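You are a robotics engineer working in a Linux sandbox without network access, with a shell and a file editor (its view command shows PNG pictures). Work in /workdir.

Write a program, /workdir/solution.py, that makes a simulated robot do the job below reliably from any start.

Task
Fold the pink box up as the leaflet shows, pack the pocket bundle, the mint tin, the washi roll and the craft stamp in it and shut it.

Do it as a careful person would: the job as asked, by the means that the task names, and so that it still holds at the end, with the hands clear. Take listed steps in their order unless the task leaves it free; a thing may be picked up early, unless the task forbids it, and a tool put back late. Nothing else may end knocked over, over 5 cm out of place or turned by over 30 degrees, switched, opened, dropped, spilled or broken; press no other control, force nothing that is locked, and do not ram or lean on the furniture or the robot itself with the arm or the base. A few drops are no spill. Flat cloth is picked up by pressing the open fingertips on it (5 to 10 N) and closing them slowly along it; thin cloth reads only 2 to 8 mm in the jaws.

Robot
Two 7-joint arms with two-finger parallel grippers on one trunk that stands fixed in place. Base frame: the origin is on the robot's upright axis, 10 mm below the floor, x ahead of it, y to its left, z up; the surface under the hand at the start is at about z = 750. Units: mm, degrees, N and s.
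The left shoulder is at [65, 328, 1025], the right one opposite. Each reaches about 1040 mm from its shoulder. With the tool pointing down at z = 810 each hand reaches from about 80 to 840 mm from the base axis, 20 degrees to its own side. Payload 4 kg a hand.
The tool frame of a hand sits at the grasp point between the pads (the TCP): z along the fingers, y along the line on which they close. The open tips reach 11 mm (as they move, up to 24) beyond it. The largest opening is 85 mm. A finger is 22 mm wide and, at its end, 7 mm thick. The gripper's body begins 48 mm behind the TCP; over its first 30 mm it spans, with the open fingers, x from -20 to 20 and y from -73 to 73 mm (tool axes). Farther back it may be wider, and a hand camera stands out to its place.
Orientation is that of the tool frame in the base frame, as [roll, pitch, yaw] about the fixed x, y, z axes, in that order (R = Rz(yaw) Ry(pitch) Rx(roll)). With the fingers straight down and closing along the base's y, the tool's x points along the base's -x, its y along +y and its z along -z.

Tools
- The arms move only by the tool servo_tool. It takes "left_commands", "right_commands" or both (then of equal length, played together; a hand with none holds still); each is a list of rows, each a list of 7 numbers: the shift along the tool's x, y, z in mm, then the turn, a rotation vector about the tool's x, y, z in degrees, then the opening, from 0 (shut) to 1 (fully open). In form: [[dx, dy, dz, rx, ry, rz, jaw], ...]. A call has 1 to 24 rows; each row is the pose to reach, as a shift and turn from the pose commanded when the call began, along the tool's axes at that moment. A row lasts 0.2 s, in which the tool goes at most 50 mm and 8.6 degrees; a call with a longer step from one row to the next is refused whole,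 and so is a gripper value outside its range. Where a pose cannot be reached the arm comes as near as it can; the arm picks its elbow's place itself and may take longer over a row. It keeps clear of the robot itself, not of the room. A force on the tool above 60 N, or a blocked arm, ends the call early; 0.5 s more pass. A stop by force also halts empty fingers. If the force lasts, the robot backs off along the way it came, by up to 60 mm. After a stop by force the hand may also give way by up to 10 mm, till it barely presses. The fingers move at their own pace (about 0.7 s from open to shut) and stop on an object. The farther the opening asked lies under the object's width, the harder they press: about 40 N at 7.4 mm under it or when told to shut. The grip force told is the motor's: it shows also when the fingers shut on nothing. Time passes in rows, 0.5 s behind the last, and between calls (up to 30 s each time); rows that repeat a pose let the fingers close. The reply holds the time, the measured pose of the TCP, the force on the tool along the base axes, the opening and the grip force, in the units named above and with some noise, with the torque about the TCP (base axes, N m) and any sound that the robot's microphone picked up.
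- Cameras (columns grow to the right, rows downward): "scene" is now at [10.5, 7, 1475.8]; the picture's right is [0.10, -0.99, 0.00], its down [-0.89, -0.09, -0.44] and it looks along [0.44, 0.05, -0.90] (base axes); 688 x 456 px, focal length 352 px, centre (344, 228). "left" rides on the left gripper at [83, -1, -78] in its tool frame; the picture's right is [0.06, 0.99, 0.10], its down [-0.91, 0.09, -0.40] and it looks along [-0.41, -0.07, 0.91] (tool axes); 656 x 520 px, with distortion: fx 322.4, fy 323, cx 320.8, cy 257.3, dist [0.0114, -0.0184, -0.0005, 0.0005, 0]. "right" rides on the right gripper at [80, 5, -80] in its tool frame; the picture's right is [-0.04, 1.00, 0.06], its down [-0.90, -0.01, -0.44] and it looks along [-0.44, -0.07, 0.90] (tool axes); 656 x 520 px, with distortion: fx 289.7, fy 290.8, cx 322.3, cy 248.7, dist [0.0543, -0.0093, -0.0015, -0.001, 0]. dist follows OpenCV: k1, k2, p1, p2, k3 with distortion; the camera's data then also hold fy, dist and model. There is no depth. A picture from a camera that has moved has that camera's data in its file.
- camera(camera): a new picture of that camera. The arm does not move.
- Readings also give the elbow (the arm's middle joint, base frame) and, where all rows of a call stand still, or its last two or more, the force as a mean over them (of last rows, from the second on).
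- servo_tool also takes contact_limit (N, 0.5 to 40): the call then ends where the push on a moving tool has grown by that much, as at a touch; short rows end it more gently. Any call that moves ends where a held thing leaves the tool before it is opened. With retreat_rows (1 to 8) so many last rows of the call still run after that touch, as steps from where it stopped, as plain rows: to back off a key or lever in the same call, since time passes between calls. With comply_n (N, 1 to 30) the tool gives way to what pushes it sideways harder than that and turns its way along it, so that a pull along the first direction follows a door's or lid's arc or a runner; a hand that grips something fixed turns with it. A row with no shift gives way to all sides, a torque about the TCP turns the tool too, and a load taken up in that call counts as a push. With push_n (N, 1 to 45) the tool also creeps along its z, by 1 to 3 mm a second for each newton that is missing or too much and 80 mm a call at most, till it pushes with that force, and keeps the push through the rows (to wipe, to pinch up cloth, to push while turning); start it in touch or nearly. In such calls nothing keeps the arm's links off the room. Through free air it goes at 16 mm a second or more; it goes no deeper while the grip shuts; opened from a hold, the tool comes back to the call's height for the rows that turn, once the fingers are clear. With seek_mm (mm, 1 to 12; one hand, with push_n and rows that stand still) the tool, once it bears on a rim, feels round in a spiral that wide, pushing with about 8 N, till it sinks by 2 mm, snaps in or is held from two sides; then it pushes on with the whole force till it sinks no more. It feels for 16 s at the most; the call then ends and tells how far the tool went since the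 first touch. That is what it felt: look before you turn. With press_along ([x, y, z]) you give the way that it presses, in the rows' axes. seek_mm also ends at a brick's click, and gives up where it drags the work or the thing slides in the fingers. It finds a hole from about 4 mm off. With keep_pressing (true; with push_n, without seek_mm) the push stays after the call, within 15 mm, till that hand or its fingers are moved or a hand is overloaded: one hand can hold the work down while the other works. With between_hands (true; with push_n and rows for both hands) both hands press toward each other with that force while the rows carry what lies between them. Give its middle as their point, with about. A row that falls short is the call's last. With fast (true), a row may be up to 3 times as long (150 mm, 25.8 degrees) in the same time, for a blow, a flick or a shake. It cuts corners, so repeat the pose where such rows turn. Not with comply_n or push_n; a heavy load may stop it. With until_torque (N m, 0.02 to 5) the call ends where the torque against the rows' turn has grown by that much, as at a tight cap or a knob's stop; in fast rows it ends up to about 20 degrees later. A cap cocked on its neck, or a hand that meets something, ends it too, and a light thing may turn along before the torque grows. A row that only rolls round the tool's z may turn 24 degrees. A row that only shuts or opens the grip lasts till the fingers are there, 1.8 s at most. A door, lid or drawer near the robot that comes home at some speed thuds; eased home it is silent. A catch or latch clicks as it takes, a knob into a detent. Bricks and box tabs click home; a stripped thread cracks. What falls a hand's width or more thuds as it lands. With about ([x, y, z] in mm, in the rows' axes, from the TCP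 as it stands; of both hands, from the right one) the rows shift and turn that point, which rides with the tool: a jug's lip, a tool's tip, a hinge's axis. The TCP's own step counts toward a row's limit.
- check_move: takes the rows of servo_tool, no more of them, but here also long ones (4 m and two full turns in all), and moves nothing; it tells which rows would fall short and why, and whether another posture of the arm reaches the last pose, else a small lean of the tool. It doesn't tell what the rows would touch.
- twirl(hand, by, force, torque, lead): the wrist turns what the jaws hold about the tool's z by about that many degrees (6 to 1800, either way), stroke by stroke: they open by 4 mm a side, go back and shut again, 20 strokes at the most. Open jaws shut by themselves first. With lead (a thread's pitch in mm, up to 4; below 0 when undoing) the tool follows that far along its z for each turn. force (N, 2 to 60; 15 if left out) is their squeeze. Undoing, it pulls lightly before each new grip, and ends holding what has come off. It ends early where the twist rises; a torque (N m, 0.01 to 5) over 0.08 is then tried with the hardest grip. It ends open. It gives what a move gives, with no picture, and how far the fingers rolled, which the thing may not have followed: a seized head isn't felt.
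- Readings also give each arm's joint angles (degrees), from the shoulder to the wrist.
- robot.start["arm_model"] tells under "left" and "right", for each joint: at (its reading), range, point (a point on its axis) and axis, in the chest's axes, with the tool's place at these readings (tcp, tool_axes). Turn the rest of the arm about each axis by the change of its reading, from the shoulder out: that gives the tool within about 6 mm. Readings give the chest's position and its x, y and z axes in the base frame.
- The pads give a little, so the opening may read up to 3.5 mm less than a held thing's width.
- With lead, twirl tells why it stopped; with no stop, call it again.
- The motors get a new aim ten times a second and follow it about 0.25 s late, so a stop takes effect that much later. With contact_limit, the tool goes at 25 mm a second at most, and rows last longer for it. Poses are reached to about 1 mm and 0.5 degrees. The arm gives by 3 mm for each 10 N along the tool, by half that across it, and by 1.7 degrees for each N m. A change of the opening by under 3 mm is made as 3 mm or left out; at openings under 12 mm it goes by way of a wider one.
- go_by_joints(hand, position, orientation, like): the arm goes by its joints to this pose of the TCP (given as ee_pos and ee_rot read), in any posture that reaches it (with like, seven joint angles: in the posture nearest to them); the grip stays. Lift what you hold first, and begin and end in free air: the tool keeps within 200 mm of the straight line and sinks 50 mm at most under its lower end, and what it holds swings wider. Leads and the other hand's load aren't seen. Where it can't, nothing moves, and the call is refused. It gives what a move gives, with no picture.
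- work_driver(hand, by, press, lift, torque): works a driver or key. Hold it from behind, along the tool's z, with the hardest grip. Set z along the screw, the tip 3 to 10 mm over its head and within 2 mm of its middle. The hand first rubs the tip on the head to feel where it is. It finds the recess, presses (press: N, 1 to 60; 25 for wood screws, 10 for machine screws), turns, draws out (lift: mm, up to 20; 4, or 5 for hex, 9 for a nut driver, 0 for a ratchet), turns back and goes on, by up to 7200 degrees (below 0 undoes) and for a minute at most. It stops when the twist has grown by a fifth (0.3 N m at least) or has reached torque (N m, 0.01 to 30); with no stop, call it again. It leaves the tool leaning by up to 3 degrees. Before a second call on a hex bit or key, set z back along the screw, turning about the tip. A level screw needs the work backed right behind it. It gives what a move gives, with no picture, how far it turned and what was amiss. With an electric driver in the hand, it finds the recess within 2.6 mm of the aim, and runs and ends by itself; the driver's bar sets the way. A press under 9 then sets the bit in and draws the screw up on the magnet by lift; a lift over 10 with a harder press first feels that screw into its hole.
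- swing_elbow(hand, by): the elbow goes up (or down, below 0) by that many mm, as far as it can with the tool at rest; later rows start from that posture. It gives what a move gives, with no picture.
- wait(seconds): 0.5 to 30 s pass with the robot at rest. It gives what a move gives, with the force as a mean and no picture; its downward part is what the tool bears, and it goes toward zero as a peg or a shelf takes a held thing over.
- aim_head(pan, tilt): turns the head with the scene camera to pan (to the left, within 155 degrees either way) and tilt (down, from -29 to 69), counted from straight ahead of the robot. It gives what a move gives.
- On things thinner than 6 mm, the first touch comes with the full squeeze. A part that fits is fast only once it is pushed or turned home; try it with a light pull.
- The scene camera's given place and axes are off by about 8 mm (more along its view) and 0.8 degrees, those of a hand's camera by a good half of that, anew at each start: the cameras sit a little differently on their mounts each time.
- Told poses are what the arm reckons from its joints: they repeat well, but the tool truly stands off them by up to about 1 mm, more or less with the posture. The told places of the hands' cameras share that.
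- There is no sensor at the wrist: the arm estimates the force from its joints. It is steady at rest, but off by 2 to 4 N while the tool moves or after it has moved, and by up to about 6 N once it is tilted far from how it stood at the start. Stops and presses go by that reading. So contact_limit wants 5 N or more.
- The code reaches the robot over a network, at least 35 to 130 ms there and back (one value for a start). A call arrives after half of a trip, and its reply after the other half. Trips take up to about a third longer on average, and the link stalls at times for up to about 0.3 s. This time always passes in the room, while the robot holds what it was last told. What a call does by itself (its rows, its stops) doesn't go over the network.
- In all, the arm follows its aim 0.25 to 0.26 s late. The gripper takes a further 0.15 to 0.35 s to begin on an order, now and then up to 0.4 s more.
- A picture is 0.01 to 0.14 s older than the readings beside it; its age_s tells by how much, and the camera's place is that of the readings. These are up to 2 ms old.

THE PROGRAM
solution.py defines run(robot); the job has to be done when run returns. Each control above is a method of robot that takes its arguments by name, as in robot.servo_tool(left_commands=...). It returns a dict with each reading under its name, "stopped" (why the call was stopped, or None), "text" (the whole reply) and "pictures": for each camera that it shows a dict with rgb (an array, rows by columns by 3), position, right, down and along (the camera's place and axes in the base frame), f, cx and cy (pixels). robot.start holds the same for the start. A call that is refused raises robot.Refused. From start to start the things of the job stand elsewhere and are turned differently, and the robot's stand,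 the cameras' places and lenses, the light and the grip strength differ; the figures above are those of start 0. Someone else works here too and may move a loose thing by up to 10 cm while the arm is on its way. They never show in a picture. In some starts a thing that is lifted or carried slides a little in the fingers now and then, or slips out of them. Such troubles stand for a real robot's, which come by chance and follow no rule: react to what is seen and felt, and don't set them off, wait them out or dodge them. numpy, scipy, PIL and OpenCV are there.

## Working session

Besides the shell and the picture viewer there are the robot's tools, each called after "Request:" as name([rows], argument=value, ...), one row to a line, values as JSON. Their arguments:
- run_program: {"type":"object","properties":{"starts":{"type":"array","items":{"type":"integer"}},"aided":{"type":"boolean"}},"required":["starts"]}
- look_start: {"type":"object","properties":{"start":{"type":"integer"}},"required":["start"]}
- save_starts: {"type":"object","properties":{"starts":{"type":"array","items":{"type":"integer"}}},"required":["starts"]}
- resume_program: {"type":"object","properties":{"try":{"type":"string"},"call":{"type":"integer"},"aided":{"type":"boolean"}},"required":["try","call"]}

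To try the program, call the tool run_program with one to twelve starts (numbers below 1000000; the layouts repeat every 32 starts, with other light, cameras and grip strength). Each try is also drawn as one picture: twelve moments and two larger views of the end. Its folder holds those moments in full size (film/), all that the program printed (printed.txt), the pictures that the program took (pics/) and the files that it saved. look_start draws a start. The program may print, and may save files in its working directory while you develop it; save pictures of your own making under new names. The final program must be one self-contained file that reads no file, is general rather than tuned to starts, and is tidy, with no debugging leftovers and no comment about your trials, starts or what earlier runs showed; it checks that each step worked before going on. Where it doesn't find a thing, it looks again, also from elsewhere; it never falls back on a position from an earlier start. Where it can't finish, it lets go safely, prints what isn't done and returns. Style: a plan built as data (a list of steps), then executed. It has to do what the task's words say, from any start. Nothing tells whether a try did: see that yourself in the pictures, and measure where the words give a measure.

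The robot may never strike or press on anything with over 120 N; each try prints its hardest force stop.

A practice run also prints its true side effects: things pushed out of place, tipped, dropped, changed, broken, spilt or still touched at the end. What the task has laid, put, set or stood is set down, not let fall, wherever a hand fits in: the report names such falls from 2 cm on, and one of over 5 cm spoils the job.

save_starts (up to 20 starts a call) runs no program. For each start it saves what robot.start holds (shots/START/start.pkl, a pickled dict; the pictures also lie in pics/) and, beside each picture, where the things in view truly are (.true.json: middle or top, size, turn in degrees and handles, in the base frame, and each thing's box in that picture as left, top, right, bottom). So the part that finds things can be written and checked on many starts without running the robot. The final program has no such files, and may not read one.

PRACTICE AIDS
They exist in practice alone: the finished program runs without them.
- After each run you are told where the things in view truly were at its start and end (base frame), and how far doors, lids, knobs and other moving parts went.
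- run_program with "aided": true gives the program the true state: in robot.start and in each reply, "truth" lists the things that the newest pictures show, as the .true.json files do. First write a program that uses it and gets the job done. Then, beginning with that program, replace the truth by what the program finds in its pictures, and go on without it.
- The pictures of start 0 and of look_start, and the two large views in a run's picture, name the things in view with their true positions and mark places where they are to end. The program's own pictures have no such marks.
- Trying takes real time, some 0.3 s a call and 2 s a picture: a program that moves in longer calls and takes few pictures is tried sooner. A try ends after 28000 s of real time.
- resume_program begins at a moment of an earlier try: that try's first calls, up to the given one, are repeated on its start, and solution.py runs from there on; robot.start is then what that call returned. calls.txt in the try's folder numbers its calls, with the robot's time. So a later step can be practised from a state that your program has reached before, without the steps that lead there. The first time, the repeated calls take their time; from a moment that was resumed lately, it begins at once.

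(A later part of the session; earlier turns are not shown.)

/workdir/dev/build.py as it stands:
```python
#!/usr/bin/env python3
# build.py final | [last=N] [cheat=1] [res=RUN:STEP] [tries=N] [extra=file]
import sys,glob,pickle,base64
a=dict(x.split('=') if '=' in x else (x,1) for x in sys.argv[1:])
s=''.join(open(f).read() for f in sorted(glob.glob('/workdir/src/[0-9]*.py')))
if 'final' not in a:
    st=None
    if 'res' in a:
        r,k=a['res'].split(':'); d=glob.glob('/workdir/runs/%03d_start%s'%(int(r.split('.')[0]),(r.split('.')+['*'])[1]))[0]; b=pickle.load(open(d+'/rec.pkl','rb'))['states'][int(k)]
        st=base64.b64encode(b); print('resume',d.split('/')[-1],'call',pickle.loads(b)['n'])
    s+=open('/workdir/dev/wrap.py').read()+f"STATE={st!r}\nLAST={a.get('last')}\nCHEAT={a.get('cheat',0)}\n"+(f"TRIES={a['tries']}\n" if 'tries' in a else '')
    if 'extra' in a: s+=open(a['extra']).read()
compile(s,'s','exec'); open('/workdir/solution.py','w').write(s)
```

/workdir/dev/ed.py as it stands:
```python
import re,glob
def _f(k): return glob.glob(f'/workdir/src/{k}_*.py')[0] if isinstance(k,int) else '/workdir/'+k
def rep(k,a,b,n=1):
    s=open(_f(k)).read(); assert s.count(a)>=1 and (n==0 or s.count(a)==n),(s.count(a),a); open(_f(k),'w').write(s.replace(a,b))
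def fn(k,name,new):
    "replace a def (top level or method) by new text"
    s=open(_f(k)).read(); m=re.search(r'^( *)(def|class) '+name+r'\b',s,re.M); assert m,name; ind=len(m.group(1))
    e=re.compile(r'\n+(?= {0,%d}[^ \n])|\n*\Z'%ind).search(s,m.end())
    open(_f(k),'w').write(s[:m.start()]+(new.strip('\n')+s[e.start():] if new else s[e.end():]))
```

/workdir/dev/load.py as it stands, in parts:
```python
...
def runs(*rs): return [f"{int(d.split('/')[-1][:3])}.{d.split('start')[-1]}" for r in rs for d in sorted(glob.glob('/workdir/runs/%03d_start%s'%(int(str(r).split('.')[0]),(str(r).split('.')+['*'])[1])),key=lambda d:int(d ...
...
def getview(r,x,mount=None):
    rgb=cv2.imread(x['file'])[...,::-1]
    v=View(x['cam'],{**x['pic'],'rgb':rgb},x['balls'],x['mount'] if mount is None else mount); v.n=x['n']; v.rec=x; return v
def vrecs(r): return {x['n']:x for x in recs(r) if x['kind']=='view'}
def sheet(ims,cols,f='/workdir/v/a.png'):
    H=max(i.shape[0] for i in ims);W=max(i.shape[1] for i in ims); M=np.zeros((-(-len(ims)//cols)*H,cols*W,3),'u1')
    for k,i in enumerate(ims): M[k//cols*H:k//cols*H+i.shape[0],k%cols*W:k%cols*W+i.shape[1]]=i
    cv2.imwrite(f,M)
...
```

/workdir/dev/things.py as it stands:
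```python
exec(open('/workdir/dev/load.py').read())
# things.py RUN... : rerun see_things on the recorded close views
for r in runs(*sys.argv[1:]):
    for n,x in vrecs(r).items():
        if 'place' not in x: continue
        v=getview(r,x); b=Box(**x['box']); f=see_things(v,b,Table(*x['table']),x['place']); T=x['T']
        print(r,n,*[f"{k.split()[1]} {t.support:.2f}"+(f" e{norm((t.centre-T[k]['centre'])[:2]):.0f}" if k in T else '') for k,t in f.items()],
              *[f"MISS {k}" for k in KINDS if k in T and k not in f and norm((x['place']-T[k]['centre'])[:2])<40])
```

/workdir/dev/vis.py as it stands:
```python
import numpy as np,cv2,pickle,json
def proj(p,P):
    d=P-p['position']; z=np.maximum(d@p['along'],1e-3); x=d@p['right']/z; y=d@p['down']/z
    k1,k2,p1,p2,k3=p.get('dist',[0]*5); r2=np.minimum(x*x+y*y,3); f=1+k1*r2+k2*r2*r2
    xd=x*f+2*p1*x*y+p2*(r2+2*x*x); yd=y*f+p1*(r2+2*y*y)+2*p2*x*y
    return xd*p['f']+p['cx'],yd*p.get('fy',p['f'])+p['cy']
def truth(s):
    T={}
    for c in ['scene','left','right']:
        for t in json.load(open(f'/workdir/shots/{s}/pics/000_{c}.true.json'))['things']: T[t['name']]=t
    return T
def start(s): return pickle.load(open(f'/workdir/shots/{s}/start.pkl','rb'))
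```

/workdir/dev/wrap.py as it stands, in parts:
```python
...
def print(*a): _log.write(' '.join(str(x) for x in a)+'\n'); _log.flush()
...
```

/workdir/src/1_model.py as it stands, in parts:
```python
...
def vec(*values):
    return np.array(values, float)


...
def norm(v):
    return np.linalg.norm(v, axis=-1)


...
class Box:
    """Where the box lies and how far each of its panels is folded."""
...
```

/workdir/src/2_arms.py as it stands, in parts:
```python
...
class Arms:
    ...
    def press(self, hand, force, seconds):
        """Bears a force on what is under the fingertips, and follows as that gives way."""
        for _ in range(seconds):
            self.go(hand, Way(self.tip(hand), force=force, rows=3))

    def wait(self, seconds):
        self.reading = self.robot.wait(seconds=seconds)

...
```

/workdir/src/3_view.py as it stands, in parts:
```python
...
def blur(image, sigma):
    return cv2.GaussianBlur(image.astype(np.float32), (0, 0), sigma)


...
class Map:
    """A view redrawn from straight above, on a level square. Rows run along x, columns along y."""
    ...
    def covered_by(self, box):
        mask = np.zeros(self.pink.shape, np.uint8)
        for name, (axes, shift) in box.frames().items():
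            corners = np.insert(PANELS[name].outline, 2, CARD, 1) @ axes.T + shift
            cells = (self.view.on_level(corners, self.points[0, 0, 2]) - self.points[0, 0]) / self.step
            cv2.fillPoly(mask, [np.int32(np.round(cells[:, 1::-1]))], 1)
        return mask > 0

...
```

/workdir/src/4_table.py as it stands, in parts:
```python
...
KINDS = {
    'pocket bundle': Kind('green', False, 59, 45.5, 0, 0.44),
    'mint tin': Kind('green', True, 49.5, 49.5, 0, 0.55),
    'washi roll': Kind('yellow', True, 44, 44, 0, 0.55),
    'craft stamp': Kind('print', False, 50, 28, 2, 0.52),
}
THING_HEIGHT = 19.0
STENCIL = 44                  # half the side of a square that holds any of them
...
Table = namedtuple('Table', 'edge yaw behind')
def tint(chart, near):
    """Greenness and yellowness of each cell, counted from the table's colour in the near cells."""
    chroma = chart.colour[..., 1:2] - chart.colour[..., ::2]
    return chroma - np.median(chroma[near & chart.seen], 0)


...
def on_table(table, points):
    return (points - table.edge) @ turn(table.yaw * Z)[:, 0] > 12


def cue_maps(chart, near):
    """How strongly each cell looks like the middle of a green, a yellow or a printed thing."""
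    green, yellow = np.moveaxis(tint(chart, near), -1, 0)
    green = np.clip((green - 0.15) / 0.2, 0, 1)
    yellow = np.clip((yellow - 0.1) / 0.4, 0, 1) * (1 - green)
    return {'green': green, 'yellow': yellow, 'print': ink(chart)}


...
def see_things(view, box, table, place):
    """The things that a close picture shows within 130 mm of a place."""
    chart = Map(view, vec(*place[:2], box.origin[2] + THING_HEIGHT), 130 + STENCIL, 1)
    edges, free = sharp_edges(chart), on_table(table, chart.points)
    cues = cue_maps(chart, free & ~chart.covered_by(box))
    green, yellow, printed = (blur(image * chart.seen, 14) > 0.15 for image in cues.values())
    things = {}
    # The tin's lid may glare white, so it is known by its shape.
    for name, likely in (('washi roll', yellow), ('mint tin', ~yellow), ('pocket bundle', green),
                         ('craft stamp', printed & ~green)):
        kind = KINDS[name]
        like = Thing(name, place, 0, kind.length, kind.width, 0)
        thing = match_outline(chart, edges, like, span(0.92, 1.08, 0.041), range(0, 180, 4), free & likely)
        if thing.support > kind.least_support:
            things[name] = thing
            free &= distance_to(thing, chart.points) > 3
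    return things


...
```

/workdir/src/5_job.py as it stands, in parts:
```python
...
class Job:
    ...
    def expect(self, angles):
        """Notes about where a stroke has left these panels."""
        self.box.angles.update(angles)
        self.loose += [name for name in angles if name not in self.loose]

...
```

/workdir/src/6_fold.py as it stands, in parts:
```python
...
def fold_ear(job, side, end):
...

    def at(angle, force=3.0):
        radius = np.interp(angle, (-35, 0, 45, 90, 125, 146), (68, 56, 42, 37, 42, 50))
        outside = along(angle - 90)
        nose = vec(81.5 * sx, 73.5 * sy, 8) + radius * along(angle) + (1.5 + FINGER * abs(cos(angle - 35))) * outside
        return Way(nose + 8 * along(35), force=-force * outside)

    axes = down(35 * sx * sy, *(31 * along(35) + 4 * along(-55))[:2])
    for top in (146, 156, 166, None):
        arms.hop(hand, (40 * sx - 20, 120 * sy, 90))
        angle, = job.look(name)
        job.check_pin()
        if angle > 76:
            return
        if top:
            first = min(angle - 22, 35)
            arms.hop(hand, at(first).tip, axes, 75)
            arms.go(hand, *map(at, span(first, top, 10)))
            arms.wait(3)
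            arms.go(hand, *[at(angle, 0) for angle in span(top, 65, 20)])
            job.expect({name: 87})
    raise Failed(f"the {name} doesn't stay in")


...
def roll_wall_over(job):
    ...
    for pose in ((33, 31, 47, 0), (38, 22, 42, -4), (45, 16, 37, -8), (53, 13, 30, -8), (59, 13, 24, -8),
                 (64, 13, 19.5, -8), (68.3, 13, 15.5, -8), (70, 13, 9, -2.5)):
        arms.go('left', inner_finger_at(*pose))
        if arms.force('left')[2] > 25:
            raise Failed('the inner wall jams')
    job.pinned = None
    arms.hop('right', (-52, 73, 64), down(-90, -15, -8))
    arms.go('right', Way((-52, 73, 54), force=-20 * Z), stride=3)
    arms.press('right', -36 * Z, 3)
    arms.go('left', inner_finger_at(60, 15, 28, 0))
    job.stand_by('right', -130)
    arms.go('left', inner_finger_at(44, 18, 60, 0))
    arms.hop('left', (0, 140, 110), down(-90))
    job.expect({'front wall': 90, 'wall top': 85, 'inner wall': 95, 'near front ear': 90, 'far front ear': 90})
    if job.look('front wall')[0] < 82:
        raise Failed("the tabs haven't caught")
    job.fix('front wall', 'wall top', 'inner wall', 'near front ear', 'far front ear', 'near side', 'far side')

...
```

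```bash
cd /workdir && cat > /tmp/t.py <<'EOF'
exec(open('/workdir/dev/load.py').read())
V=vrecs('60.27'); x=V[402]; v=getview('60.27',x); b=Box(**x['box']); table=Table(*x['table']); place=x['place']
chart = Map(v, vec(*place[:2], b.origin[2] + THING_HEIGHT), 130 + STENCIL, 1)
free=on_table(table, chart.points); near=free & ~chart.covered_by(b)
t=tint(chart,near); print(t[174+17,174],t[174,174+17],t[174,174],t[174+40,174])
ch=chart.colour[...,1:2]-chart.colour[...,::2]; np.set_printoptions(precision=2); print(np.median(ch[near&chart.seen],0),ch[174+17,174],ch[174,174])
c=cue_maps(chart,near); print(blur(c['yellow'],14)[174,174])
v2=getview('60.4',vrecs('60.4')[374])
sheet([v.picture['rgb'][...,::-1],v2.picture['rgb'][...,::-1]],2)
EOF
python3 /tmp/t.py; dev/L 60.4 22 | head -12
```

```text
[-0.1  0.3] [-0.1  0.3] [-0.2 -0.4] [-0.3 -0.4]
[-0.12  0.34] [-0.25  0.64] [-0.37 -0.05]
0.14555298
== 22 pack washi roll #370 t=681 [421,-156,743]3.7 s0.99 e[0.6,0.6,-0.2,-0.3] 
    .371 l[51.3,162.4,115.2] F[-0,-0,0] 
  thing #372 at [112,162] roll 0.83[0,-1]
    .373 l[111.6,161.1,63.5] F[-1,0,0] g64.3  roll[94,168,9]-8
not there: washi roll 374
    .375 l[51.1,161.6,114.6] F[1,0,0]  roll[19,197,9]-9
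  thing #376 at [112,161] roll 0.80[1,-1]
    .377 l[-40.1,195.9,114.8] F[1,-1,-2] 
  thing #378 at [21,196] roll 0.83[0,-1] stamp 0.72[1,0]
    .379 l[19.1,196.1,63.0] F[-0,-1,-0] g61.9 
    .381 l[19.1,196.5,6.9] F[0,-1,-0] g61.9 
    .382 l[19.2,196.3,7.9] F[-1,-1,-1] g43.7  roll[18,197,13]-9
```

View /workdir/v/a.png

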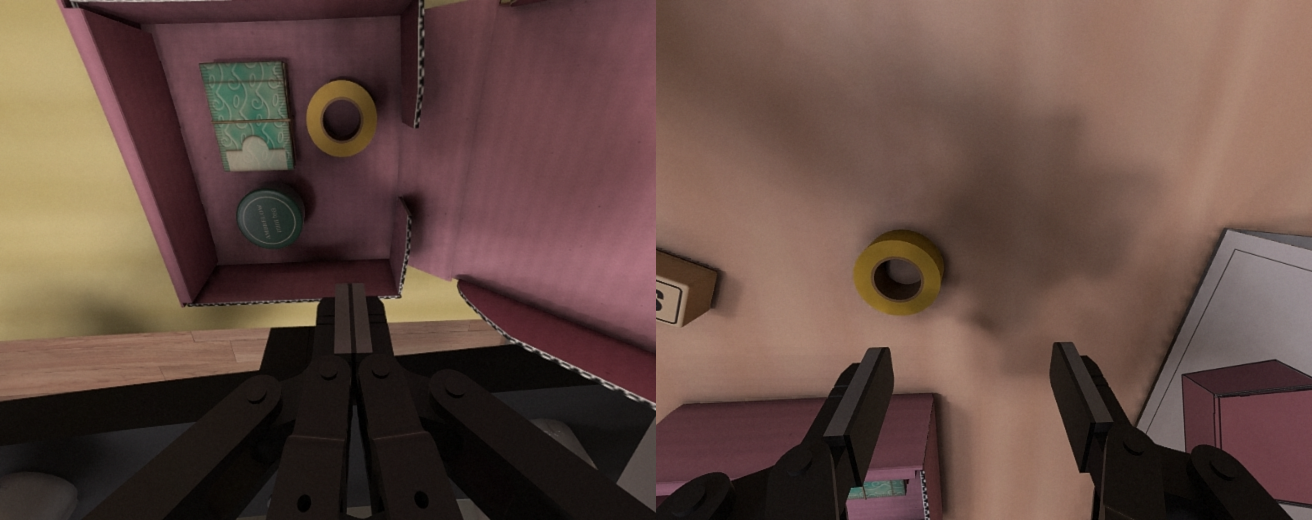

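```bash
cd /workdir && cat > /tmp/e.py <<'EOF'
exec(open('/workdir/dev/ed.py').read())
rep(6,"arms.press('right', -36 * Z, 3)","arms.press('right', -36 * Z, 3)\n    arms.wait(8)")
rep(6,"for top in (146, 156, 166, None):","for top in (162, 169, 175, None):")
rep(6,"        if angle > 76:","        if angle > 85:")
rep(6,"job.expect({name: 87})","job.expect({name: 90})")
rep(4,'''    green, yellow, printed = (blur(image * chart.seen, 14) > 0.15 for image in cues.values())
''','''    green, printed = (blur(cues[cue] * chart.seen, 14) > 0.15 for cue in ('green', 'print'))
    ring = cv2.circle(np.zeros((35, 35)), (17, 17), 16, 1, 2)
    yellow = cv2.filter2D(chart.colour @ (0, 1, -1), -1, ring / ring.sum()) > 0.38
''')
EOF
python3 /tmp/e.py; cat > /tmp/t.py <<'EOF'
exec(open('/workdir/dev/load.py').read())
ring = cv2.circle(np.zeros((35, 35)), (17, 17), 16, 1, 2)
for r in runs(*sys.argv[1:]):
    D={}
    for n,x in vrecs(r).items():
        if 'place' not in x: continue
        v=getview(r,x); b=Box(**x['box']); T=x['T']; table=Table(*x['table']); place=x['place']
        chart = Map(v, vec(*place[:2], b.origin[2] + THING_HEIGHT), 130 + STENCIL, 1)
        cues = cue_maps(chart, on_table(table, chart.points) & ~chart.covered_by(b))
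        g,p=(blur(cues[c] * chart.seen, 14) for c in ('green','print')); y=cv2.filter2D(chart.colour @ (0, 1, -1), -1, ring / ring.sum())
        for k in KINDS:
            if k in T and norm((place-T[k]['centre'])[:2])<70:
                c=tuple(np.int32(174+(T[k]['centre']-place)[:2]))
                for nm,im in {'washi roll':[('y',y)],'mint tin':[('y',y)],'pocket bundle':[('g',g)],'craft stamp':[('g',g),('p',p)]}[k]: D.setdefault(k.split()[1]+nm,[]).append(im[c])
    print(r,*[f'{k} {min(a):.2f}..{max(a):.2f}' for k,a in sorted(D.items())])
EOF
cp /tmp/t.py dev/cues.py; python3 dev/cues.py 59 60; dev/L 60.4 24 | cut -c1-110; dev/build.py
```

```text
59.1 bundleg 0.01..0.41 rolly 0.90..0.90 stampg 0.00..0.00 stampp 0.19..0.22 tiny 0.10..0.17
60.4 bundleg 0.65..0.73 rolly 0.81..0.86 stampg 0.00..0.01 stampp 0.19..0.25 tiny -0.00..0.06
60.7 bundleg 0.27..0.50 rolly 0.77..1.00 stampg 0.00..0.00 stampp 0.16..0.20 tiny 0.01..0.10
60.10 bundleg 0.50..0.58 rolly 0.87..0.95 stampg 0.00..0.00 stampp 0.17..0.20 tiny 0.08..0.17
60.16 bundleg 0.23..0.50 rolly 0.65..0.85 stampg 0.00..0.00 stampp 0.19..0.21 tiny 0.06..0.13
60.18 bundleg 0.17..0.65 rolly 0.69..0.85 stampg 0.00..0.01 stampp 0.17..0.19 tiny -0.02..0.07
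60.27 bundleg 0.01..0.50 rolly 0.64..0.67 stampg 0.00..0.00 stampp 0.12..0.22 tiny 0.09..0.15
== 24 shut_lid #408 t=764 [421,-156,743]3.5 s0.98 e[0.9,0.4,-0.2,-0.5] 
    .409 r[-19.7,-300.1,170.1] F[1,1,1] 
    .410 l[-0.5,101.7,97.5] F[-0,-1,0] 
  look #413 t=773 [422,-157,743]3.5 s0.99 e[0.8,0.2,-0.2,-0.5] back wall=41/43
    .414 l[-0.5,89.2,38.5] F[0,-0,-0] 
    .415 r[-3.2,-222.1,62.0] F[1,-2,0] 
    .416 r[0.2,-63.6,137.8] F[1,-2,1] g5.5 bw=90 l=11 box[-3.1,-0.4,-1.5] roll[26,-37,14]-8/tilt1 stamp[-43,-3
    .417 r[0.2,-48.6,62.7] F[1,-3,2] g76.3 fbe=90 nbe=90 l=57 box[-2.6,0.7,-0.5] roll[27,-36,12]-8 stamp[-42,-
    .418 l[-1.0,100.7,108.5] F[-1,-1,-1]  tin[-37,18,12]-47
    .419 l[-0.5,58.8,107.0] F[-0,3,2] r[-1.0,-48.5,62.2] F[-0,-4,1] g76.8 bw=87 l=62 f=112  bundle[28,19,12]-1
    .420 l[-1.1,70.7,59.3] F[0,2,-1] r[-0.5,-41.6,53.1] F[-1,-3,2] g76.8 bw=89 l=80 f=117 
    .421 l[-0.8,150.8,120.0] F[1,-0,0] f=97 
    .422 r[-0.4,-39.7,43.0] F[1,-1,4] g76.8 l=92 f=88 
    .423 
    .424 r[0.6,-44.9,52.6] F[0,-1,0] g76.1 bw=87 
    .425 r[-19.6,-130.2,190.3] F[1,0,-1] 
  look #428 t=814 [419,-156,743]3.6 s1.00 e[0.8,0.1,-0.2,-0.4] back wall=95/87 lid=82/93
done: shut the lid
== end #428 t=814 [419,-156,743]3.6 s1.00 e[0.8,0.1,-0.2,-0.4] floor=0/0 front wall=90/89 wall top=90/86 inner
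```

```bash
cd /workdir && python3 - <<'EOF'
exec(open('/workdir/dev/ed.py').read())
rep(4,"14) > 0.15 for cue in","14) > 0.09 for cue in")
EOF
python3 dev/things.py 60 | grep -E 'MISS|e[5-9]|e[0-9][0-9]'; dev/build.py
```

```text
60.7 379 roll 0.61 e11 tin 0.82 e1 stamp 0.68 e1
60.10 360 roll 0.61 e12 bundle 0.71 e1
60.10 378 roll 0.64 e11 tin 0.81 e1 bundle 0.48 e2
60.27 354 roll 0.59 e12 tin 0.81 e1 stamp 0.74 e0
60.27 372 roll 0.60 e12 tin 0.81 e1 bundle 0.51 e3 stamp 0.74 e0
```

Request:
run_program(starts=[5,10,17,23,30,31,2,19], aided=true)

```text
start 5: the program ran to its end; ended at 866 s after 463 calls; force stops 0; side effects: none; picture: runs/061_start5/film.png
truly, at the start (base frame, mm): pink box middle [615.0, -256.0, 733.0], turned -145.0 degrees; pocket bundle middle [473.0, 251.0, 741.0], turned -123.0 degrees; pink box inside top [616.0, -257.0, 735.0], turned -145.0 degrees; mint tin middle [600.0, 157.0, 741.0], turned 5.0 degrees; washi roll middle [621.0, 269.0, 741.0], turned 7.0 degrees; craft stamp middle [513.0, 135.0, 742.0], turned 91.0 degrees; pink box right front ear middle [469.0, -234.0, 733.0], turned to -0.0 degrees (shut 90.0, open 0.0); pink box inner wall middle [524.0, -128.0, 733.0], turned to 0.0 degrees (shut 90.0, open 0.0); pink box wall top middle [540.0, -151.0, 733.0], turned to -0.0 degrees (shut 90.0, open 0.0); pink box front wall middle [556.0, -173.0, 733.0], turned to -0.0 degrees (shut 90.0, open 0.0); pink box right side middle [528.0, -317.0, 733.0], turned to -0.0 degrees (shut 90.0, open 0.0); pink box left front ear middle [642.0, -111.0, 733.0], turned to -0.0 degrees (shut 90.0, open 0.0); pink box left side middle [701.0, -194.0, 733.0], turned to -0.0 degrees (shut 90.0, open 0.0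); pink box right back ear middle [587.0, -399.0, 733.0], turned to 0.0 degrees (shut 90.0, open 0.0)
truly, at the end (base frame, mm): pink box middle [535.0, -12.0, 733.0], turned -175.0 degrees; pink box inside top [535.0, -14.0, 735.0], turned -175.0 degrees; pink box wall top middle [529.0, 61.0, 782.0], turned to 89.7 degrees (shut 90.0, open 0.0); pink box front wall middle [529.0, 65.0, 758.0], turned to 89.4 degrees (shut 90.0, open 0.0); pink box inner wall middle [530.0, 58.0, 758.0], turned to 89.4 degrees (shut 90.0, open 0.0); pink box lid flap middle [530.0, 53.0, 757.0], turned to 85.2 degrees (shut 90.0, open 0.0); pink box left front ear middle [582.0, 65.0, 758.0], turned to 89.6 degrees (shut 90.0, open 0.0); pink box lid middle [536.0, -19.0, 780.0], turned to 94.6 degrees (shut 90.0, open 0.0); pink box back wall middle [541.0, -89.0, 758.0], turned to 87.6 degrees (shut 90.0, open 0.0); pink box left back ear middle [595.0, -81.0, 758.0], turned to 89.4 degrees (shut 90.0, open 0.0); pink box left lid wing middle [610.0, -11.0, 761.0], turned to 97.6 degrees (shut 90.0, open 0.0); pink box right side middle [454.0, -18.0, 758.0], turned to 89.7 degrees (shut 90.0, open 0.0); pink box right lid wing middle [459.0, -23.0, 761.0], turned to 90.1 degrees (shut 90.0, open 0.0); pink box left side middle [617.0, -5.0, 758.0], turned to 89.7 degrees (shut 90.0, open 0.0); leaflet middle [904.0, -118.0, 864.0], turned -81.0 degrees
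truly, parts that move: pink box right front ear turns from 90 (shut) to 0 (open) degrees: -0 at the start, -26.4 to 157.5 on the way, 89.6 at the end; pink box inner wall turns from 90 (shut) to 0 (open) degrees: 0 at the start, 0 to 123.5 on the way, 89.4 at the end; pink box wall top turns from 90 (shut) to 0 (open) degrees: -0 at the start, -0.1 to 93.9 on the way, 89.7 at the end; pink box front wall turns from 90 (shut) to 0 (open) degrees: -0 at the start, -0.1 to 91.5 on the way, 89.4 at the end; pink box right side turns from 90 (shut) to 0 (open) degrees: -0 at the start, -0 to 145.6 on the way, 89.7 at the end; pink box left front ear turns from 90 (shut) to 0 (open) degrees: -0 at the start, -21.3 to 158.9 on the way, 89.6 at the end; pink box left side turns from 90 (shut) to 0 (open) degrees: -0 at the start, -0 to 143.8 on the way, 89.7 at the end; pink box right back ear turns from 90 (shut) to 0 (open) degrees: 0 at the start, -26.4 to 160.4 on the way, 89.5 at the end

start 10: the program ran to its end; ended at 806 s after 431 calls; force stops 0; side effects: none; picture: runs/061_start10/film.png
truly, at the start (base frame, mm): pink box middle [427.0, -374.0, 739.0], turned 145.0 degrees; pocket bundle middle [474.0, 161.0, 747.0], turned 111.0 degrees; pink box inside top [426.0, -376.0, 740.0], turned 145.0 degrees; mint tin middle [378.0, 113.0, 747.0], turned -22.0 degrees; washi roll middle [382.0, 7.0, 747.0], turned 20.0 degrees; craft stamp middle [474.0, 54.0, 747.0], turned -89.0 degrees; pink box front wall middle [485.0, -292.0, 739.0], turned to -0.0 degrees (shut 90.0, open 0.0); pink box wall top middle [501.0, -269.0, 739.0], turned to -0.0 degrees (shut 90.0, open 0.0); pink box right front ear middle [399.0, -230.0, 739.0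], turned to -0.0 degrees (shut 90.0, open 0.0); pink box inner wall middle [517.0, -246.0, 739.0], turned to -0.0 degrees (shut 90.0, open 0.0); pink box right side middle [340.0, -313.0, 739.0], turned to 0.0 degrees (shut 90.0, open 0.0); pink box left front ear middle [572.0, -352.0, 739.0], turned to -0.0 degrees (shut 90.0, open 0.0); pink box left side middle [514.0, -436.0, 739.0], turned to -0.0 degrees (shut 90.0, open 0.0); pink box back wall middle [368.0, -457.0, 739.0], turned to -0.0 degrees (shut 90.0, open 0.0); pink box right back ear middle [282.0, -396.0, 739.0], turned to 0.0 degrees (shut 90.0, open 0.0); pink box left back ear middle [455.0, -518.0, 739.0], turned to 0.0 degrees (shut 90.0, open 0.0)
truly, at the end (base frame, mm): pink box middle [436.0, -149.0, 739.0], turned -178.0 degrees; pink box inside top [436.0, -151.0, 740.0], turned -178.0 degrees; pink box wall top middle [433.0, -76.0, 788.0], turned to 90.6 degrees (shut 90.0, open 0.0); pink box front wall middle [433.0, -72.0, 763.0], turned to 89.4 degrees (shut 90.0, open 0.0); pink box inner wall middle [433.0, -79.0, 763.0], turned to 88.5 degrees (shut 90.0, open 0.0); pink box lid flap middle [433.0, -84.0, 765.0], turned to 86.0 degrees (shut 90.0, open 0.0); pink box left front ear middle [485.0, -74.0, 763.0], turned to 89.6 degrees (shut 90.0, open 0.0); pink box lid middle [436.0, -156.0, 786.0], turned to 93.7 degrees (shut 90.0, open 0.0); pink box back wall middle [439.0, -227.0, 763.0], turned to 87.5 degrees (shut 90.0, open 0.0); pink box left lid wing middle [513.0, -150.0, 767.0], turned to 89.6 degrees (shut 90.0, open 0.0); pink box left back ear middle [493.0, -220.0, 763.0], turned to 89.9 degrees (shut 90.0, open 0.0); pink box right lid wing middle [361.0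, -156.0, 767.0], turned to 97.1 degrees (shut 90.0, open 0.0); pink box left side middle [517.0, -146.0, 763.0], turned to 89.7 degrees (shut 90.0, open 0.0); pink box right side middle [354.0, -152.0, 763.0], turned to 89.7 degrees (shut 90.0, open 0.0); leaflet middle [755.0, -181.0, 870.0], turned -81.0 degrees
truly, parts that move: pink box front wall turns from 90 (shut) to 0 (open) degrees: -0 at the start, -0.1 to 92.7 on the way, 89.4 at the end; pink box wall top turns from 90 (shut) to 0 (open) degrees: -0 at the start, -0 to 93.9 on the way, 90.6 at the end; pink box right front ear turns from 90 (shut) to 0 (open) degrees: -0 at the start, -22.6 to 161.2 on the way, 89.6 at the end; pink box inner wall turns from 90 (shut) to 0 (open) degrees: -0 at the start, -0 to 123.3 on the way, 88.5 at the end; pink box right side turns from 90 (shut) to 0 (open) degrees: 0 at the start, 0 to 144.2 on the way, 89.7 at the end; pink box left front ear turns from 90 (shut) to 0 (open) degrees: -0 at the start, -21.7 to 158.2 on the way, 89.6 at the end; pink box left side turns from 90 (shut) to 0 (open) degrees: -0 at the start, -0 to 143.9 on the way, 89.7 at the end; pink box back wall turns from 90 (shut) to 0 (open) degrees: -0 at the start, -0.1 to 90.5 on the way, 87.5 at the end

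start 17: the program ran to its end; ended at 791 s after 427 calls; force stops 0; side effects: none; picture: runs/061_start17/film.png
truly, at the start (base frame, mm): pink box middle [408.0, -230.0, 751.0], turned 175.0 degrees; pocket bundle middle [402.0, 109.0, 759.0], turned -77.0 degrees; pink box inside top [408.0, -232.0, 753.0], turned 175.0 degrees; mint tin middle [328.0, 252.0, 760.0], turned -2.0 degrees; washi roll middle [431.0, 258.0, 759.0], turned -14.0 degrees; craft stamp middle [493.0, 162.0, 760.0], turned -105.0 degrees; leaflet middle [707.0, -197.0, 883.0], turned -88.0 degrees; pink box left front ear middle [523.0, -137.0, 751.0], turned to -0.0 degrees (shut 90.0, open 0.0); pink box left side middle [514.0, -239.0, 751.0], turned to -0.0 degrees (shut 90.0, open 0.0); pink box front wall middle [417.0, -129.0, 751.0], turned to -0.0 degrees (shut 90.0, open 0.0); pink box wall top middle [419.0, -101.0, 751.0], turned to -0.0 degrees (shut 90.0, open 0.0); pink box inner wall middle [421.0, -74.0, 751.0], turned to 0.0 degrees (shut 90.0, open 0.0); pink box left back ear middle [505.0, -339.0, 751.0], turned to 0.0 degrees (shut 90.0, open 0.0); pink box back wall middle [400.0, -331.0, 751.0], turned to -0.0 degrees (shut 90.0, open 0.0); pink box right front ear middle [311.0, -119.0, 751.0], turned to -0.0 degrees (shut 90.0, open 0.0); pink box right side middle [302.0, -221.0, 751.0], turned to -0.0 degrees (shut 90.0, open 0.0)
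truly, at the end (base frame, mm): pink box middle [371.0, -37.0, 751.0], turned -176.0 degrees; pink box inside top [371.0, -38.0, 753.0], turned -176.0 degrees; pink box wall top middle [366.0, 37.0, 800.0], turned to 90.0 degrees (shut 90.0, open 0.0); pink box front wall middle [366.0, 40.0, 776.0], turned to 89.4 degrees (shut 90.0, open 0.0); pink box inner wall middle [366.0, 33.0, 776.0], turned to 89.2 degrees (shut 90.0, open 0.0); pink box lid flap middle [366.0, 28.0, 776.0], turned to 85.7 degrees (shut 90.0, open 0.0); pink box left front ear middle [418.0, 40.0, 776.0], turned to 89.6 degrees (shut 90.0, open 0.0); pink box lid middle [371.0, -44.0, 798.0], turned to 94.1 degrees (shut 90.0, open 0.0); pink box back wall middle [376.0, -114.0, 776.0], turned to 87.6 degrees (shut 90.0, open 0.0); pink box left lid wing middle [448.0, -36.0, 780.0], turned to 89.8 degrees (shut 90.0, open 0.0); pink box left side middle [452.0, -31.0, 776.0], turned to 89.7 degrees (shut 90.0, open 0.0); pink box left back ear middle [430.0, -106.0, 776.0], turned to 89.8 degrees (shut 90.0, open 0.0); pink box right lid wing middle [296.0, -46.0, 780.0], turned to 94.9 degrees (shut 90.0, open 0.0); pink box right side middle [289.0, -42.0, 776.0], turned to 89.7 degrees (shut 90.0, open 0.0); leaflet middle [707.0, -197.0, 883.0], turned -88.0 degrees
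truly, parts that move: pink box left front ear turns from 90 (shut) to 0 (open) degrees: -0 at the start, -23.6 to 158.6 on the way, 89.6 at the end; pink box left side turns from 90 (shut) to 0 (open) degrees: -0 at the start, -0 to 144.6 on the way, 89.7 at the end; pink box front wall turns from 90 (shut) to 0 (open) degrees: -0 at the start, -0.1 to 92.9 on the way, 89.4 at the end; pink box wall top turns from 90 (shut) to 0 (open) degrees: -0 at the start, -0.1 to 93.9 on the way, 90 at the end; pink box inner wall turns from 90 (shut) to 0 (open) degrees: 0 at the start, 0 to 122.4 on the way, 89.2 at the end; pink box left back ear turns from 90 (shut) to 0 (open) degrees: 0 at the start, -23.5 to 158.3 on the way, 89.8 at the end; pink box back wall turns from 90 (shut) to 0 (open) degrees: -0 at the start, -0.1 to 90.5 on the way, 87.6 at the end; pink box right front ear turns from 90 (shut) to 0 (open) degrees: -0 at the start, -21.1 to 159 on the way, 89.6 at the end

start 23: the program ran to its end; ended at 831 s after 426 calls; force stops 0; side effects: none; picture: runs/061_start23/film.png
truly, at the start (base frame, mm): pink box middle [499.0, -379.0, 743.0], turned -162.0 degrees; pocket bundle middle [468.0, 99.0, 751.0], turned 156.0 degrees; pink box inside top [499.0, -380.0, 745.0], turned -162.0 degrees; mint tin middle [560.0, 25.0, 751.0], turned 3.0 degrees; washi roll middle [503.0, 164.0, 751.0], turned 44.0 degrees; craft stamp middle [393.0, 9.0, 752.0], turned 122.0 degrees; pink box left side middle [600.0, -347.0, 743.0], turned to -0.0 degrees (shut 90.0, open 0.0); pink box front wall middle [468.0, -282.0, 743.0], turned to -0.0 degrees (shut 90.0, open 0.0); pink box back wall middle [529.0, -475.0, 743.0], turned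 to -0.0 degrees (shut 90.0, open 0.0); pink box right side middle [398.0, -411.0, 743.0], turned to -0.0 degrees (shut 90.0, open 0.0); pink box wall top middle [460.0, -256.0, 743.0], turned to -0.0 degrees (shut 90.0, open 0.0); pink box left front ear middle [569.0, -249.0, 743.0], turned to -0.0 degrees (shut 90.0, open 0.0); pink box left back ear middle [630.0, -443.0, 743.0], turned to 0.0 degrees (shut 90.0, open 0.0); pink box inner wall middle [451.0, -229.0, 743.0], turned to 0.0 degrees (shut 90.0, open 0.0); pink box right front ear middle [367.0, -313.0, 743.0], turned to -0.0 degrees (shut 90.0, open 0.0); pink box right back ear middle [428.0, -507.0, 743.0], turned to 0.0 degrees (shut 90.0, open 0.0)
truly, at the end (base frame, mm): pink box middle [449.0, -142.0, 743.0], turned -180.0 degrees; pink box wall top middle [448.0, -68.0, 792.0], turned to 90.6 degrees (shut 90.0, open 0.0); pink box lid flap middle [448.0, -77.0, 784.0], turned to 90.4 degrees (shut 90.0, open 0.0); pink box front wall middle [448.0, -65.0, 768.0], turned to 89.4 degrees (shut 90.0, open 0.0); pink box left front ear middle [501.0, -68.0, 768.0], turned to 89.6 degrees (shut 90.0, open 0.0); pink box lid middle [449.0, -149.0, 798.0], turned to 88.0 degrees (shut 90.0, open 0.0); pink box back wall middle [449.0, -220.0, 768.0], turned to 87.1 degrees (shut 90.0, open 0.0); pink box left lid wing middle [523.0, -144.0, 780.0], turned to 97.6 degrees (shut 90.0, open 0.0); pink box right lid wing middle [372.0, -145.0, 780.0], turned to 90.2 degrees (shut 90.0, open 0.0); pink box left back ear middle [504.0, -215.0, 768.0], turned to 89.4 degrees (shut 90.0, open 0.0); pink box left side middle [530.0, -141.0, 768.0], turned to 89.7 degrees (shut 90.0, open 0.0); pink box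 right side middle [367.0, -142.0, 768.0], turned to 89.7 degrees (shut 90.0, open 0.0); leaflet middle [821.0, -221.0, 874.0], turned -105.0 degrees
truly, parts that move: pink box left side turns from 90 (shut) to 0 (open) degrees: -0 at the start, -0 to 144.1 on the way, 89.7 at the end; pink box front wall turns from 90 (shut) to 0 (open) degrees: -0 at the start, -0.1 to 91.9 on the way, 89.4 at the end; pink box back wall turns from 90 (shut) to 0 (open) degrees: -0 at the start, -0.1 to 90.5 on the way, 87.1 at the end; pink box right side turns from 90 (shut) to 0 (open) degrees: -0 at the start, -0 to 144.4 on the way, 89.7 at the end; pink box wall top turns from 90 (shut) to 0 (open) degrees: -0 at the start, -0 to 93.9 on the way, 90.6 at the end; pink box left front ear turns from 90 (shut) to 0 (open) degrees: -0 at the start, -22.2 to 156.6 on the way, 89.6 at the end; pink box left back ear turns from 90 (shut) to 0 (open) degrees: 0 at the start, -22.1 to 160 on the way, 89.4 at the end; pink box inner wall turns from 90 (shut) to 0 (open) degrees: 0 at the start, 0 to 124.8 on the way, 88.5 at the end

start 30: the program ran to its end; ended at 808 s after 423 calls; force stops 0; side effects: none; picture: runs/061_start30/film.png
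truly, at the start (base frame, mm): pink box middle [578.0, -211.0, 740.0], turned -153.0 degrees; pocket bundle middle [505.0, 184.0, 748.0], turned 38.0 degrees; pink box inside top [579.0, -212.0, 741.0], turned -153.0 degrees; mint tin middle [582.0, 112.0, 749.0], turned -16.0 degrees; washi roll middle [627.0, 223.0, 747.0], turned -1.0 degrees; craft stamp middle [485.0, 97.0, 748.0], turned -39.0 degrees; pink box right side middle [483.0, -258.0, 740.0], turned to -0.0 degrees (shut 90.0, open 0.0); pink box right front ear middle [438.0, -167.0, 740.0], turned to -0.0 degrees (shut 90.0, open 0.0); pink box front wall middle [533.0, -120.0, 740.0], turned to -0.0 degrees (shut 90.0, open 0.0); pink box right back ear middle [529.0, -348.0, 740.0], turned to 0.0 degrees (shut 90.0, open 0.0); pink box wall top middle [520.0, -95.0, 740.0], turned to -0.0 degrees (shut 90.0, open 0.0); pink box back wall middle [624.0, -301.0, 740.0], turned to -0.0 degrees (shut 90.0, open 0.0); pink box inner wall middle [508.0, -71.0, 740.0], turned to 0.0 degrees (shut 90.0, open 0.0); pink box left side middle [673.0, -163.0, 740.0], turned to -0.0 degrees (shut 90.0, open 0.0); pink box left front ear middle [627.0, -71.0, 740.0], turned to -0.0 degrees (shut 90.0, open 0.0); pink box right lid wing middle [583.0, -433.0, 740.0], turned to 0.0 degrees (shut 90.0, open 0.0)
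truly, at the end (base frame, mm): pink box middle [516.0, -54.0, 740.0], turned -176.0 degrees; pink box inside top [516.0, -56.0, 741.0], turned -176.0 degrees; pink box wall top middle [511.0, 20.0, 789.0], turned to 90.0 degrees (shut 90.0, open 0.0); pink box front wall middle [511.0, 23.0, 765.0], turned to 89.4 degrees (shut 90.0, open 0.0); pink box inner wall middle [511.0, 16.0, 765.0], turned to 89.1 degrees (shut 90.0, open 0.0); pink box lid flap middle [512.0, 11.0, 764.0], turned to 85.3 degrees (shut 90.0, open 0.0); pink box left front ear middle [563.0, 23.0, 765.0], turned to 89.6 degrees (shut 90.0, open 0.0); pink box lid middle [517.0, -61.0, 786.0], turned to 94.4 degrees (shut 90.0, open 0.0); pink box back wall middle [521.0, -131.0, 765.0], turned to 87.6 degrees (shut 90.0, open 0.0); pink box left lid wing middle [591.0, -53.0, 768.0], turned to 97.1 degrees (shut 90.0, open 0.0); pink box left side middle [598.0, -48.0, 765.0], turned to 89.7 degrees (shut 90.0, open 0.0); pink box left back ear middle [575.0, -123.0, 765.0], turned to 89.4 degrees (shut 90.0, open 0.0); pink box right lid wing middle [440.0, -64.0, 768.0], turned to 90.1 degrees (shut 90.0, open 0.0); pink box right side middle [435.0, -59.0, 765.0], turned to 89.7 degrees (shut 90.0, open 0.0); leaflet middle [879.0, -112.0, 871.0], turned -73.0 degrees
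truly, parts that move: pink box right side turns from 90 (shut) to 0 (open) degrees: -0 at the start, -0 to 144.2 on the way, 89.7 at the end; pink box right front ear turns from 90 (shut) to 0 (open) degrees: -0 at the start, -22.5 to 159.1 on the way, 89.6 at the end; pink box front wall turns from 90 (shut) to 0 (open) degrees: -0 at the start, -0.1 to 91.8 on the way, 89.4 at the end; pink box right back ear turns from 90 (shut) to 0 (open) degrees: 0 at the start, -22.4 to 159.3 on the way, 89.5 at the end; pink box wall top turns from 90 (shut) to 0 (open) degrees: -0 at the start, -0.1 to 93.9 on the way, 90 at the end; pink box back wall turns from 90 (shut) to 0 (open) degrees: -0 at the start, -0.1 to 90.5 on the way, 87.6 at the end; pink box inner wall turns from 90 (shut) to 0 (open) degrees: 0 at the start, 0 to 123.5 on the way, 89.1 at the end; pink box left side turns from 90 (shut) to 0 (open) degrees: -0 at the start, -0 to 143.3 on the way, 89.7 at the end

start 31: the program ran to its end; ended at 823 s after 446 calls; force stops 0; side effects: none; picture: runs/061_start31/film.png
truly, at the start (base frame, mm): pink box middle [349.0, -284.0, 737.0], turned 172.0 degrees; pocket bundle middle [387.0, 167.0, 745.0], turned -78.0 degrees; pink box inside top [348.0, -286.0, 738.0], turned 172.0 degrees; mint tin middle [512.0, 138.0, 745.0], turned -20.0 degrees; washi roll middle [343.0, 52.0, 744.0], turned -23.0 degrees; craft stamp middle [512.0, 33.0, 745.0], turned 29.0 degrees; pink box left side middle [454.0, -299.0, 737.0], turned to -0.0 degrees (shut 90.0, open 0.0); pink box left back ear middle [439.0, -398.0, 737.0], turned to 0.0 degrees (shut 90.0, open 0.0); leaflet middle [720.0, -244.0, 868.0], turned -97.0 degrees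; pink box left front ear middle [468.0, -197.0, 737.0], turned to -0.0 degrees (shut 90.0, open 0.0); pink box left lid wing middle [415.0, -496.0, 737.0], turned to 0.0 degrees (shut 90.0, open 0.0); pink box back wall middle [334.0, -384.0, 737.0], turned to -0.0 degrees (shut 90.0, open 0.0); pink box lid middle [321.0, -479.0, 737.0], turned to 0.0 degrees (shut 90.0, open 0.0); pink box front wall middle [363.0, -184.0, 737.0], turned to -0.0 degrees (shut 90.0, open 0.0); pink box wall top middle [367.0, -156.0, 737.0], turned to -0.0 degrees (shut 90.0, open 0.0); pink box inner wall middle [371.0, -129.0, 737.0], turned to 0.0 degrees (shut 90.0, open 0.0)
truly, at the end (base frame, mm): pink box middle [393.0, -125.0, 737.0], turned 177.0 degrees; pink box inside top [392.0, -127.0, 738.0], turned 177.0 degrees; pink box wall top middle [397.0, -52.0, 786.0], turned to 90.1 degrees (shut 90.0, open 0.0); pink box front wall middle [397.0, -48.0, 762.0], turned to 89.4 degrees (shut 90.0, open 0.0); pink box inner wall middle [397.0, -55.0, 762.0], turned to 89.1 degrees (shut 90.0, open 0.0); pink box lid flap middle [396.0, -60.0, 761.0], turned to 85.2 degrees (shut 90.0, open 0.0); pink box left front ear middle [449.0, -55.0, 762.0], turned to 89.6 degrees (shut 90.0, open 0.0); pink box lid middle [392.0, -132.0, 783.0], turned to 94.5 degrees (shut 90.0, open 0.0); pink box back wall middle [388.0, -203.0, 762.0], turned to 87.6 degrees (shut 90.0, open 0.0); pink box left side middle [474.0, -130.0, 762.0], turned to 89.7 degrees (shut 90.0, open 0.0); pink box left lid wing middle [469.0, -134.0, 765.0], turned to 89.8 degrees (shut 90.0, open 0.0); pink box right lid wing middle [317.0, -125.0, 765.0], turned to 95.2 degrees (shut 90.0, open 0.0);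 pink box left back ear middle [442.0, -202.0, 762.0], turned to 89.4 degrees (shut 90.0, open 0.0); pink box right side middle [311.0, -120.0, 762.0], turned to 89.7 degrees (shut 90.0, open 0.0); leaflet middle [720.0, -244.0, 868.0], turned -97.0 degrees
truly, parts that move: pink box left side turns from 90 (shut) to 0 (open) degrees: -0 at the start, -0 to 144.1 on the way, 89.7 at the end; pink box left back ear turns from 90 (shut) to 0 (open) degrees: 0 at the start, -22.2 to 159.5 on the way, 89.4 at the end; pink box left front ear turns from 90 (shut) to 0 (open) degrees: -0 at the start, -22.2 to 157.1 on the way, 89.6 at the end; pink box left lid wing turns from 90 (shut) to 0 (open) degrees: 0 at the start, 0 to 167.3 on the way, 89.8 at the end; pink box back wall turns from 90 (shut) to 0 (open) degrees: -0 at the start, -0.1 to 90.5 on the way, 87.6 at the end; pink box lid turns from 90 (shut) to 0 (open) degrees: 0 at the start, -0.1 to 94.5 on the way, 94.5 at the end; pink box front wall turns from 90 (shut) to 0 (open) degrees: -0 at the start, -0.1 to 92 on the way, 89.4 at the end; pink box wall top turns from 90 (shut) to 0 (open) degrees: -0 at the start, -0.2 to 94 on the way, 90.1 at the end

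start 2: the program ran to its end; ended at 800 s after 425 calls; force stops 0; side effects: none; picture: runs/061_start2/film.png
truly, at the start (base frame, mm): pink box middle [463.0, -190.0, 740.0], turned 171.0 degrees; pocket bundle middle [404.0, 48.0, 747.0], turned -103.0 degrees; pink box inside top [463.0, -192.0, 742.0], turned 171.0 degrees; mint tin middle [572.0, 114.0, 749.0], turned 20.0 degrees; washi roll middle [404.0, 153.0, 748.0], turned -8.0 degrees; craft stamp middle [566.0, 209.0, 749.0], turned 55.0 degrees; pink box front wall middle [479.0, -90.0, 740.0], turned to -0.0 degrees (shut 90.0, open 0.0); pink box right side middle [358.0, -173.0, 740.0], turned to -0.0 degrees (shut 90.0, open 0.0); pink box wall top middle [484.0, -63.0, 740.0], turned to -0.0 degrees (shut 90.0, open 0.0); pink box right front ear middle [375.0, -72.0, 740.0], turned to -0.0 degrees (shut 90.0, open 0.0); pink box inner wall middle [488.0, -35.0, 740.0], turned to 0.0 degrees (shut 90.0, open 0.0); pink box left side middle [568.0, -207.0, 740.0], turned to -0.0 degrees (shut 90.0, open 0.0); pink box back wall middle [446.0, -290.0, 740.0], turned to -0.0 degrees (shut 90.0, open 0.0); pink box left front ear middle [584.0, -106.0, 740.0], turned to -0.0 degrees (shut 90.0, open 0.0); pink box right back ear middle [342.0, -272.0, 740.0], turned to 0.0 degrees (shut 90.0, open 0.0); pink box left back ear middle [551.0, -307.0, 740.0], turned to 0.0 degrees (shut 90.0, open 0.0)
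truly, at the end (base frame, mm): pink box middle [457.0, -94.0, 740.0], turned -179.0 degrees; pink box inside top [457.0, -95.0, 742.0], turned -179.0 degrees; pink box wall top middle [456.0, -20.0, 789.0], turned to 90.5 degrees (shut 90.0, open 0.0); pink box front wall middle [456.0, -17.0, 765.0], turned to 89.4 degrees (shut 90.0, open 0.0); pink box inner wall middle [456.0, -24.0, 765.0], turned to 88.7 degrees (shut 90.0, open 0.0); pink box lid flap middle [456.0, -28.0, 766.0], turned to 86.1 degrees (shut 90.0, open 0.0); pink box left front ear middle [508.0, -19.0, 765.0], turned to 89.6 degrees (shut 90.0, open 0.0); pink box lid middle [458.0, -101.0, 788.0], turned to 93.6 degrees (shut 90.0, open 0.0); pink box back wall middle [459.0, -171.0, 765.0], turned to 87.6 degrees (shut 90.0, open 0.0); pink box left lid wing middle [532.0, -96.0, 769.0], turned to 97.0 degrees (shut 90.0, open 0.0); pink box left back ear middle [513.0, -166.0, 765.0], turned to 90.0 degrees (shut 90.0, open 0.0); pink box left side middle [539.0, -92.0, 765.0], turned to 89.7 degrees (shut 90.0, open 0.0); pink box right lid wing middle [381.0, -99.0, 769.0], turned to 90.8 degrees (shut 90.0, open 0.0); pink box right side middle [376.0, -95.0, 765.0], turned to 89.7 degrees (shut 90.0, open 0.0); leaflet middle [863.0, -176.0, 871.0], turned -93.0 degrees
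truly, parts that move: pink box front wall turns from 90 (shut) to 0 (open) degrees: -0 at the start, -0.1 to 92.6 on the way, 89.4 at the end; pink box right side turns from 90 (shut) to 0 (open) degrees: -0 at the start, -0 to 144.2 on the way, 89.7 at the end; pink box wall top turns from 90 (shut) to 0 (open) degrees: -0 at the start, -0.1 to 94 on the way, 90.5 at the end; pink box right front ear turns from 90 (shut) to 0 (open) degrees: -0 at the start, -22.4 to 161 on the way, 89.6 at the end; pink box inner wall turns from 90 (shut) to 0 (open) degrees: 0 at the start, 0 to 122.2 on the way, 88.7 at the end; pink box left side turns from 90 (shut) to 0 (open) degrees: -0 at the start, -0 to 142.9 on the way, 89.7 at the end; pink box back wall turns from 90 (shut) to 0 (open) degrees: -0 at the start, -0.1 to 90.5 on the way, 87.6 at the end; pink box left front ear turns from 90 (shut) to 0 (open) degrees: -0 at the start, -18.9 to 156.2 on the way, 89.6 at the end

start 19: the program ran to its end; ended at 814 s after 426 calls; force stops 0; side effects: none; picture: runs/061_start19/film.png
truly, at the start (base frame, mm): pink box middle [527.0, -198.0, 740.0], turned -172.0 degrees; pocket bundle middle [489.0, 51.0, 748.0], turned -89.0 degrees; pink box inside top [527.0, -199.0, 742.0], turned -172.0 degrees; mint tin middle [459.0, 198.0, 748.0], turned -20.0 degrees; washi roll middle [556.0, 186.0, 748.0], turned 3.0 degrees; craft stamp middle [557.0, 80.0, 749.0], turned -87.0 degrees; pink box front wall middle [513.0, -97.0, 740.0], turned to -0.0 degrees (shut 90.0, open 0.0); pink box right side middle [422.0, -212.0, 740.0], turned to -0.0 degrees (shut 90.0, open 0.0); pink box wall top middle [509.0, -70.0, 740.0], turned to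 -0.0 degrees (shut 90.0, open 0.0); pink box left side middle [632.0, -183.0, 740.0], turned to -0.0 degrees (shut 90.0, open 0.0); pink box back wall middle [541.0, -298.0, 740.0], turned to -0.0 degrees (shut 90.0, open 0.0); pink box right front ear middle [408.0, -111.0, 740.0], turned to -0.0 degrees (shut 90.0, open 0.0); pink box inner wall middle [505.0, -42.0, 740.0], turned to 0.0 degrees (shut 90.0, open 0.0); pink box left front ear middle [618.0, -81.0, 740.0], turned to -0.0 degrees (shut 90.0, open 0.0); pink box right back ear middle [436.0, -312.0, 740.0], turned to 0.0 degrees (shut 90.0, open 0.0); pink box left back ear middle [646.0, -283.0, 740.0], turned to 0.0 degrees (shut 90.0, open 0.0)
truly, at the end (base frame, mm): pink box middle [468.0, -67.0, 740.0], turned 178.0 degrees; pink box inside top [468.0, -68.0, 742.0], turned 178.0 degrees; pink box wall top middle [471.0, 7.0, 789.0], turned to 89.4 degrees (shut 90.0, open 0.0); pink box front wall middle [471.0, 10.0, 765.0], turned to 89.4 degrees (shut 90.0, open 0.0); pink box inner wall middle [471.0, 3.0, 765.0], turned to 89.7 degrees (shut 90.0, open 0.0); pink box lid flap middle [471.0, -1.0, 765.0], turned to 85.5 degrees (shut 90.0, open 0.0); pink box left front ear middle [523.0, 5.0, 765.0], turned to 89.6 degrees (shut 90.0, open 0.0); pink box lid middle [468.0, -74.0, 787.0], turned to 94.2 degrees (shut 90.0, open 0.0); pink box back wall middle [465.0, -144.0, 765.0], turned to 87.6 degrees (shut 90.0, open 0.0); pink box left lid wing middle [543.0, -74.0, 769.0], turned to 96.7 degrees (shut 90.0, open 0.0); pink box left side middle [550.0, -70.0, 765.0], turned to 89.7 degrees (shut 90.0, open 0.0); pink box left back ear middle [519.0, -142.0, 765.0], turned to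 89.4 degrees (shut 90.0, open 0.0); pink box right lid wing middle [391.0, -68.0, 768.0], turned to 90.4 degrees (shut 90.0, open 0.0); pink box right side middle [387.0, -64.0, 765.0], turned to 89.7 degrees (shut 90.0, open 0.0); leaflet middle [849.0, -276.0, 872.0], turned -102.0 degrees
truly, parts that move: pink box front wall turns from 90 (shut) to 0 (open) degrees: -0 at the start, -0.1 to 93 on the way, 89.4 at the end; pink box right side turns from 90 (shut) to 0 (open) degrees: -0 at the start, -0 to 144.3 on the way, 89.7 at the end; pink box wall top turns from 90 (shut) to 0 (open) degrees: -0 at the start, -0.1 to 94.2 on the way, 89.4 at the end; pink box left side turns from 90 (shut) to 0 (open) degrees: -0 at the start, -0 to 142.8 on the way, 89.7 at the end; pink box back wall turns from 90 (shut) to 0 (open) degrees: -0 at the start, -0.1 to 90.5 on the way, 87.6 at the end; pink box right front ear turns from 90 (shut) to 0 (open) degrees: -0 at the start, -22.8 to 158.6 on the way, 89.6 at the end; pink box inner wall turns from 90 (shut) to 0 (open) degrees: 0 at the start, 0 to 122.1 on the way, 89.7 at the end; pink box left front ear turns from 90 (shut) to 0 (open) degrees: -0 at the start, -18.7 to 157.9 on the way, 89.6 at the end
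```

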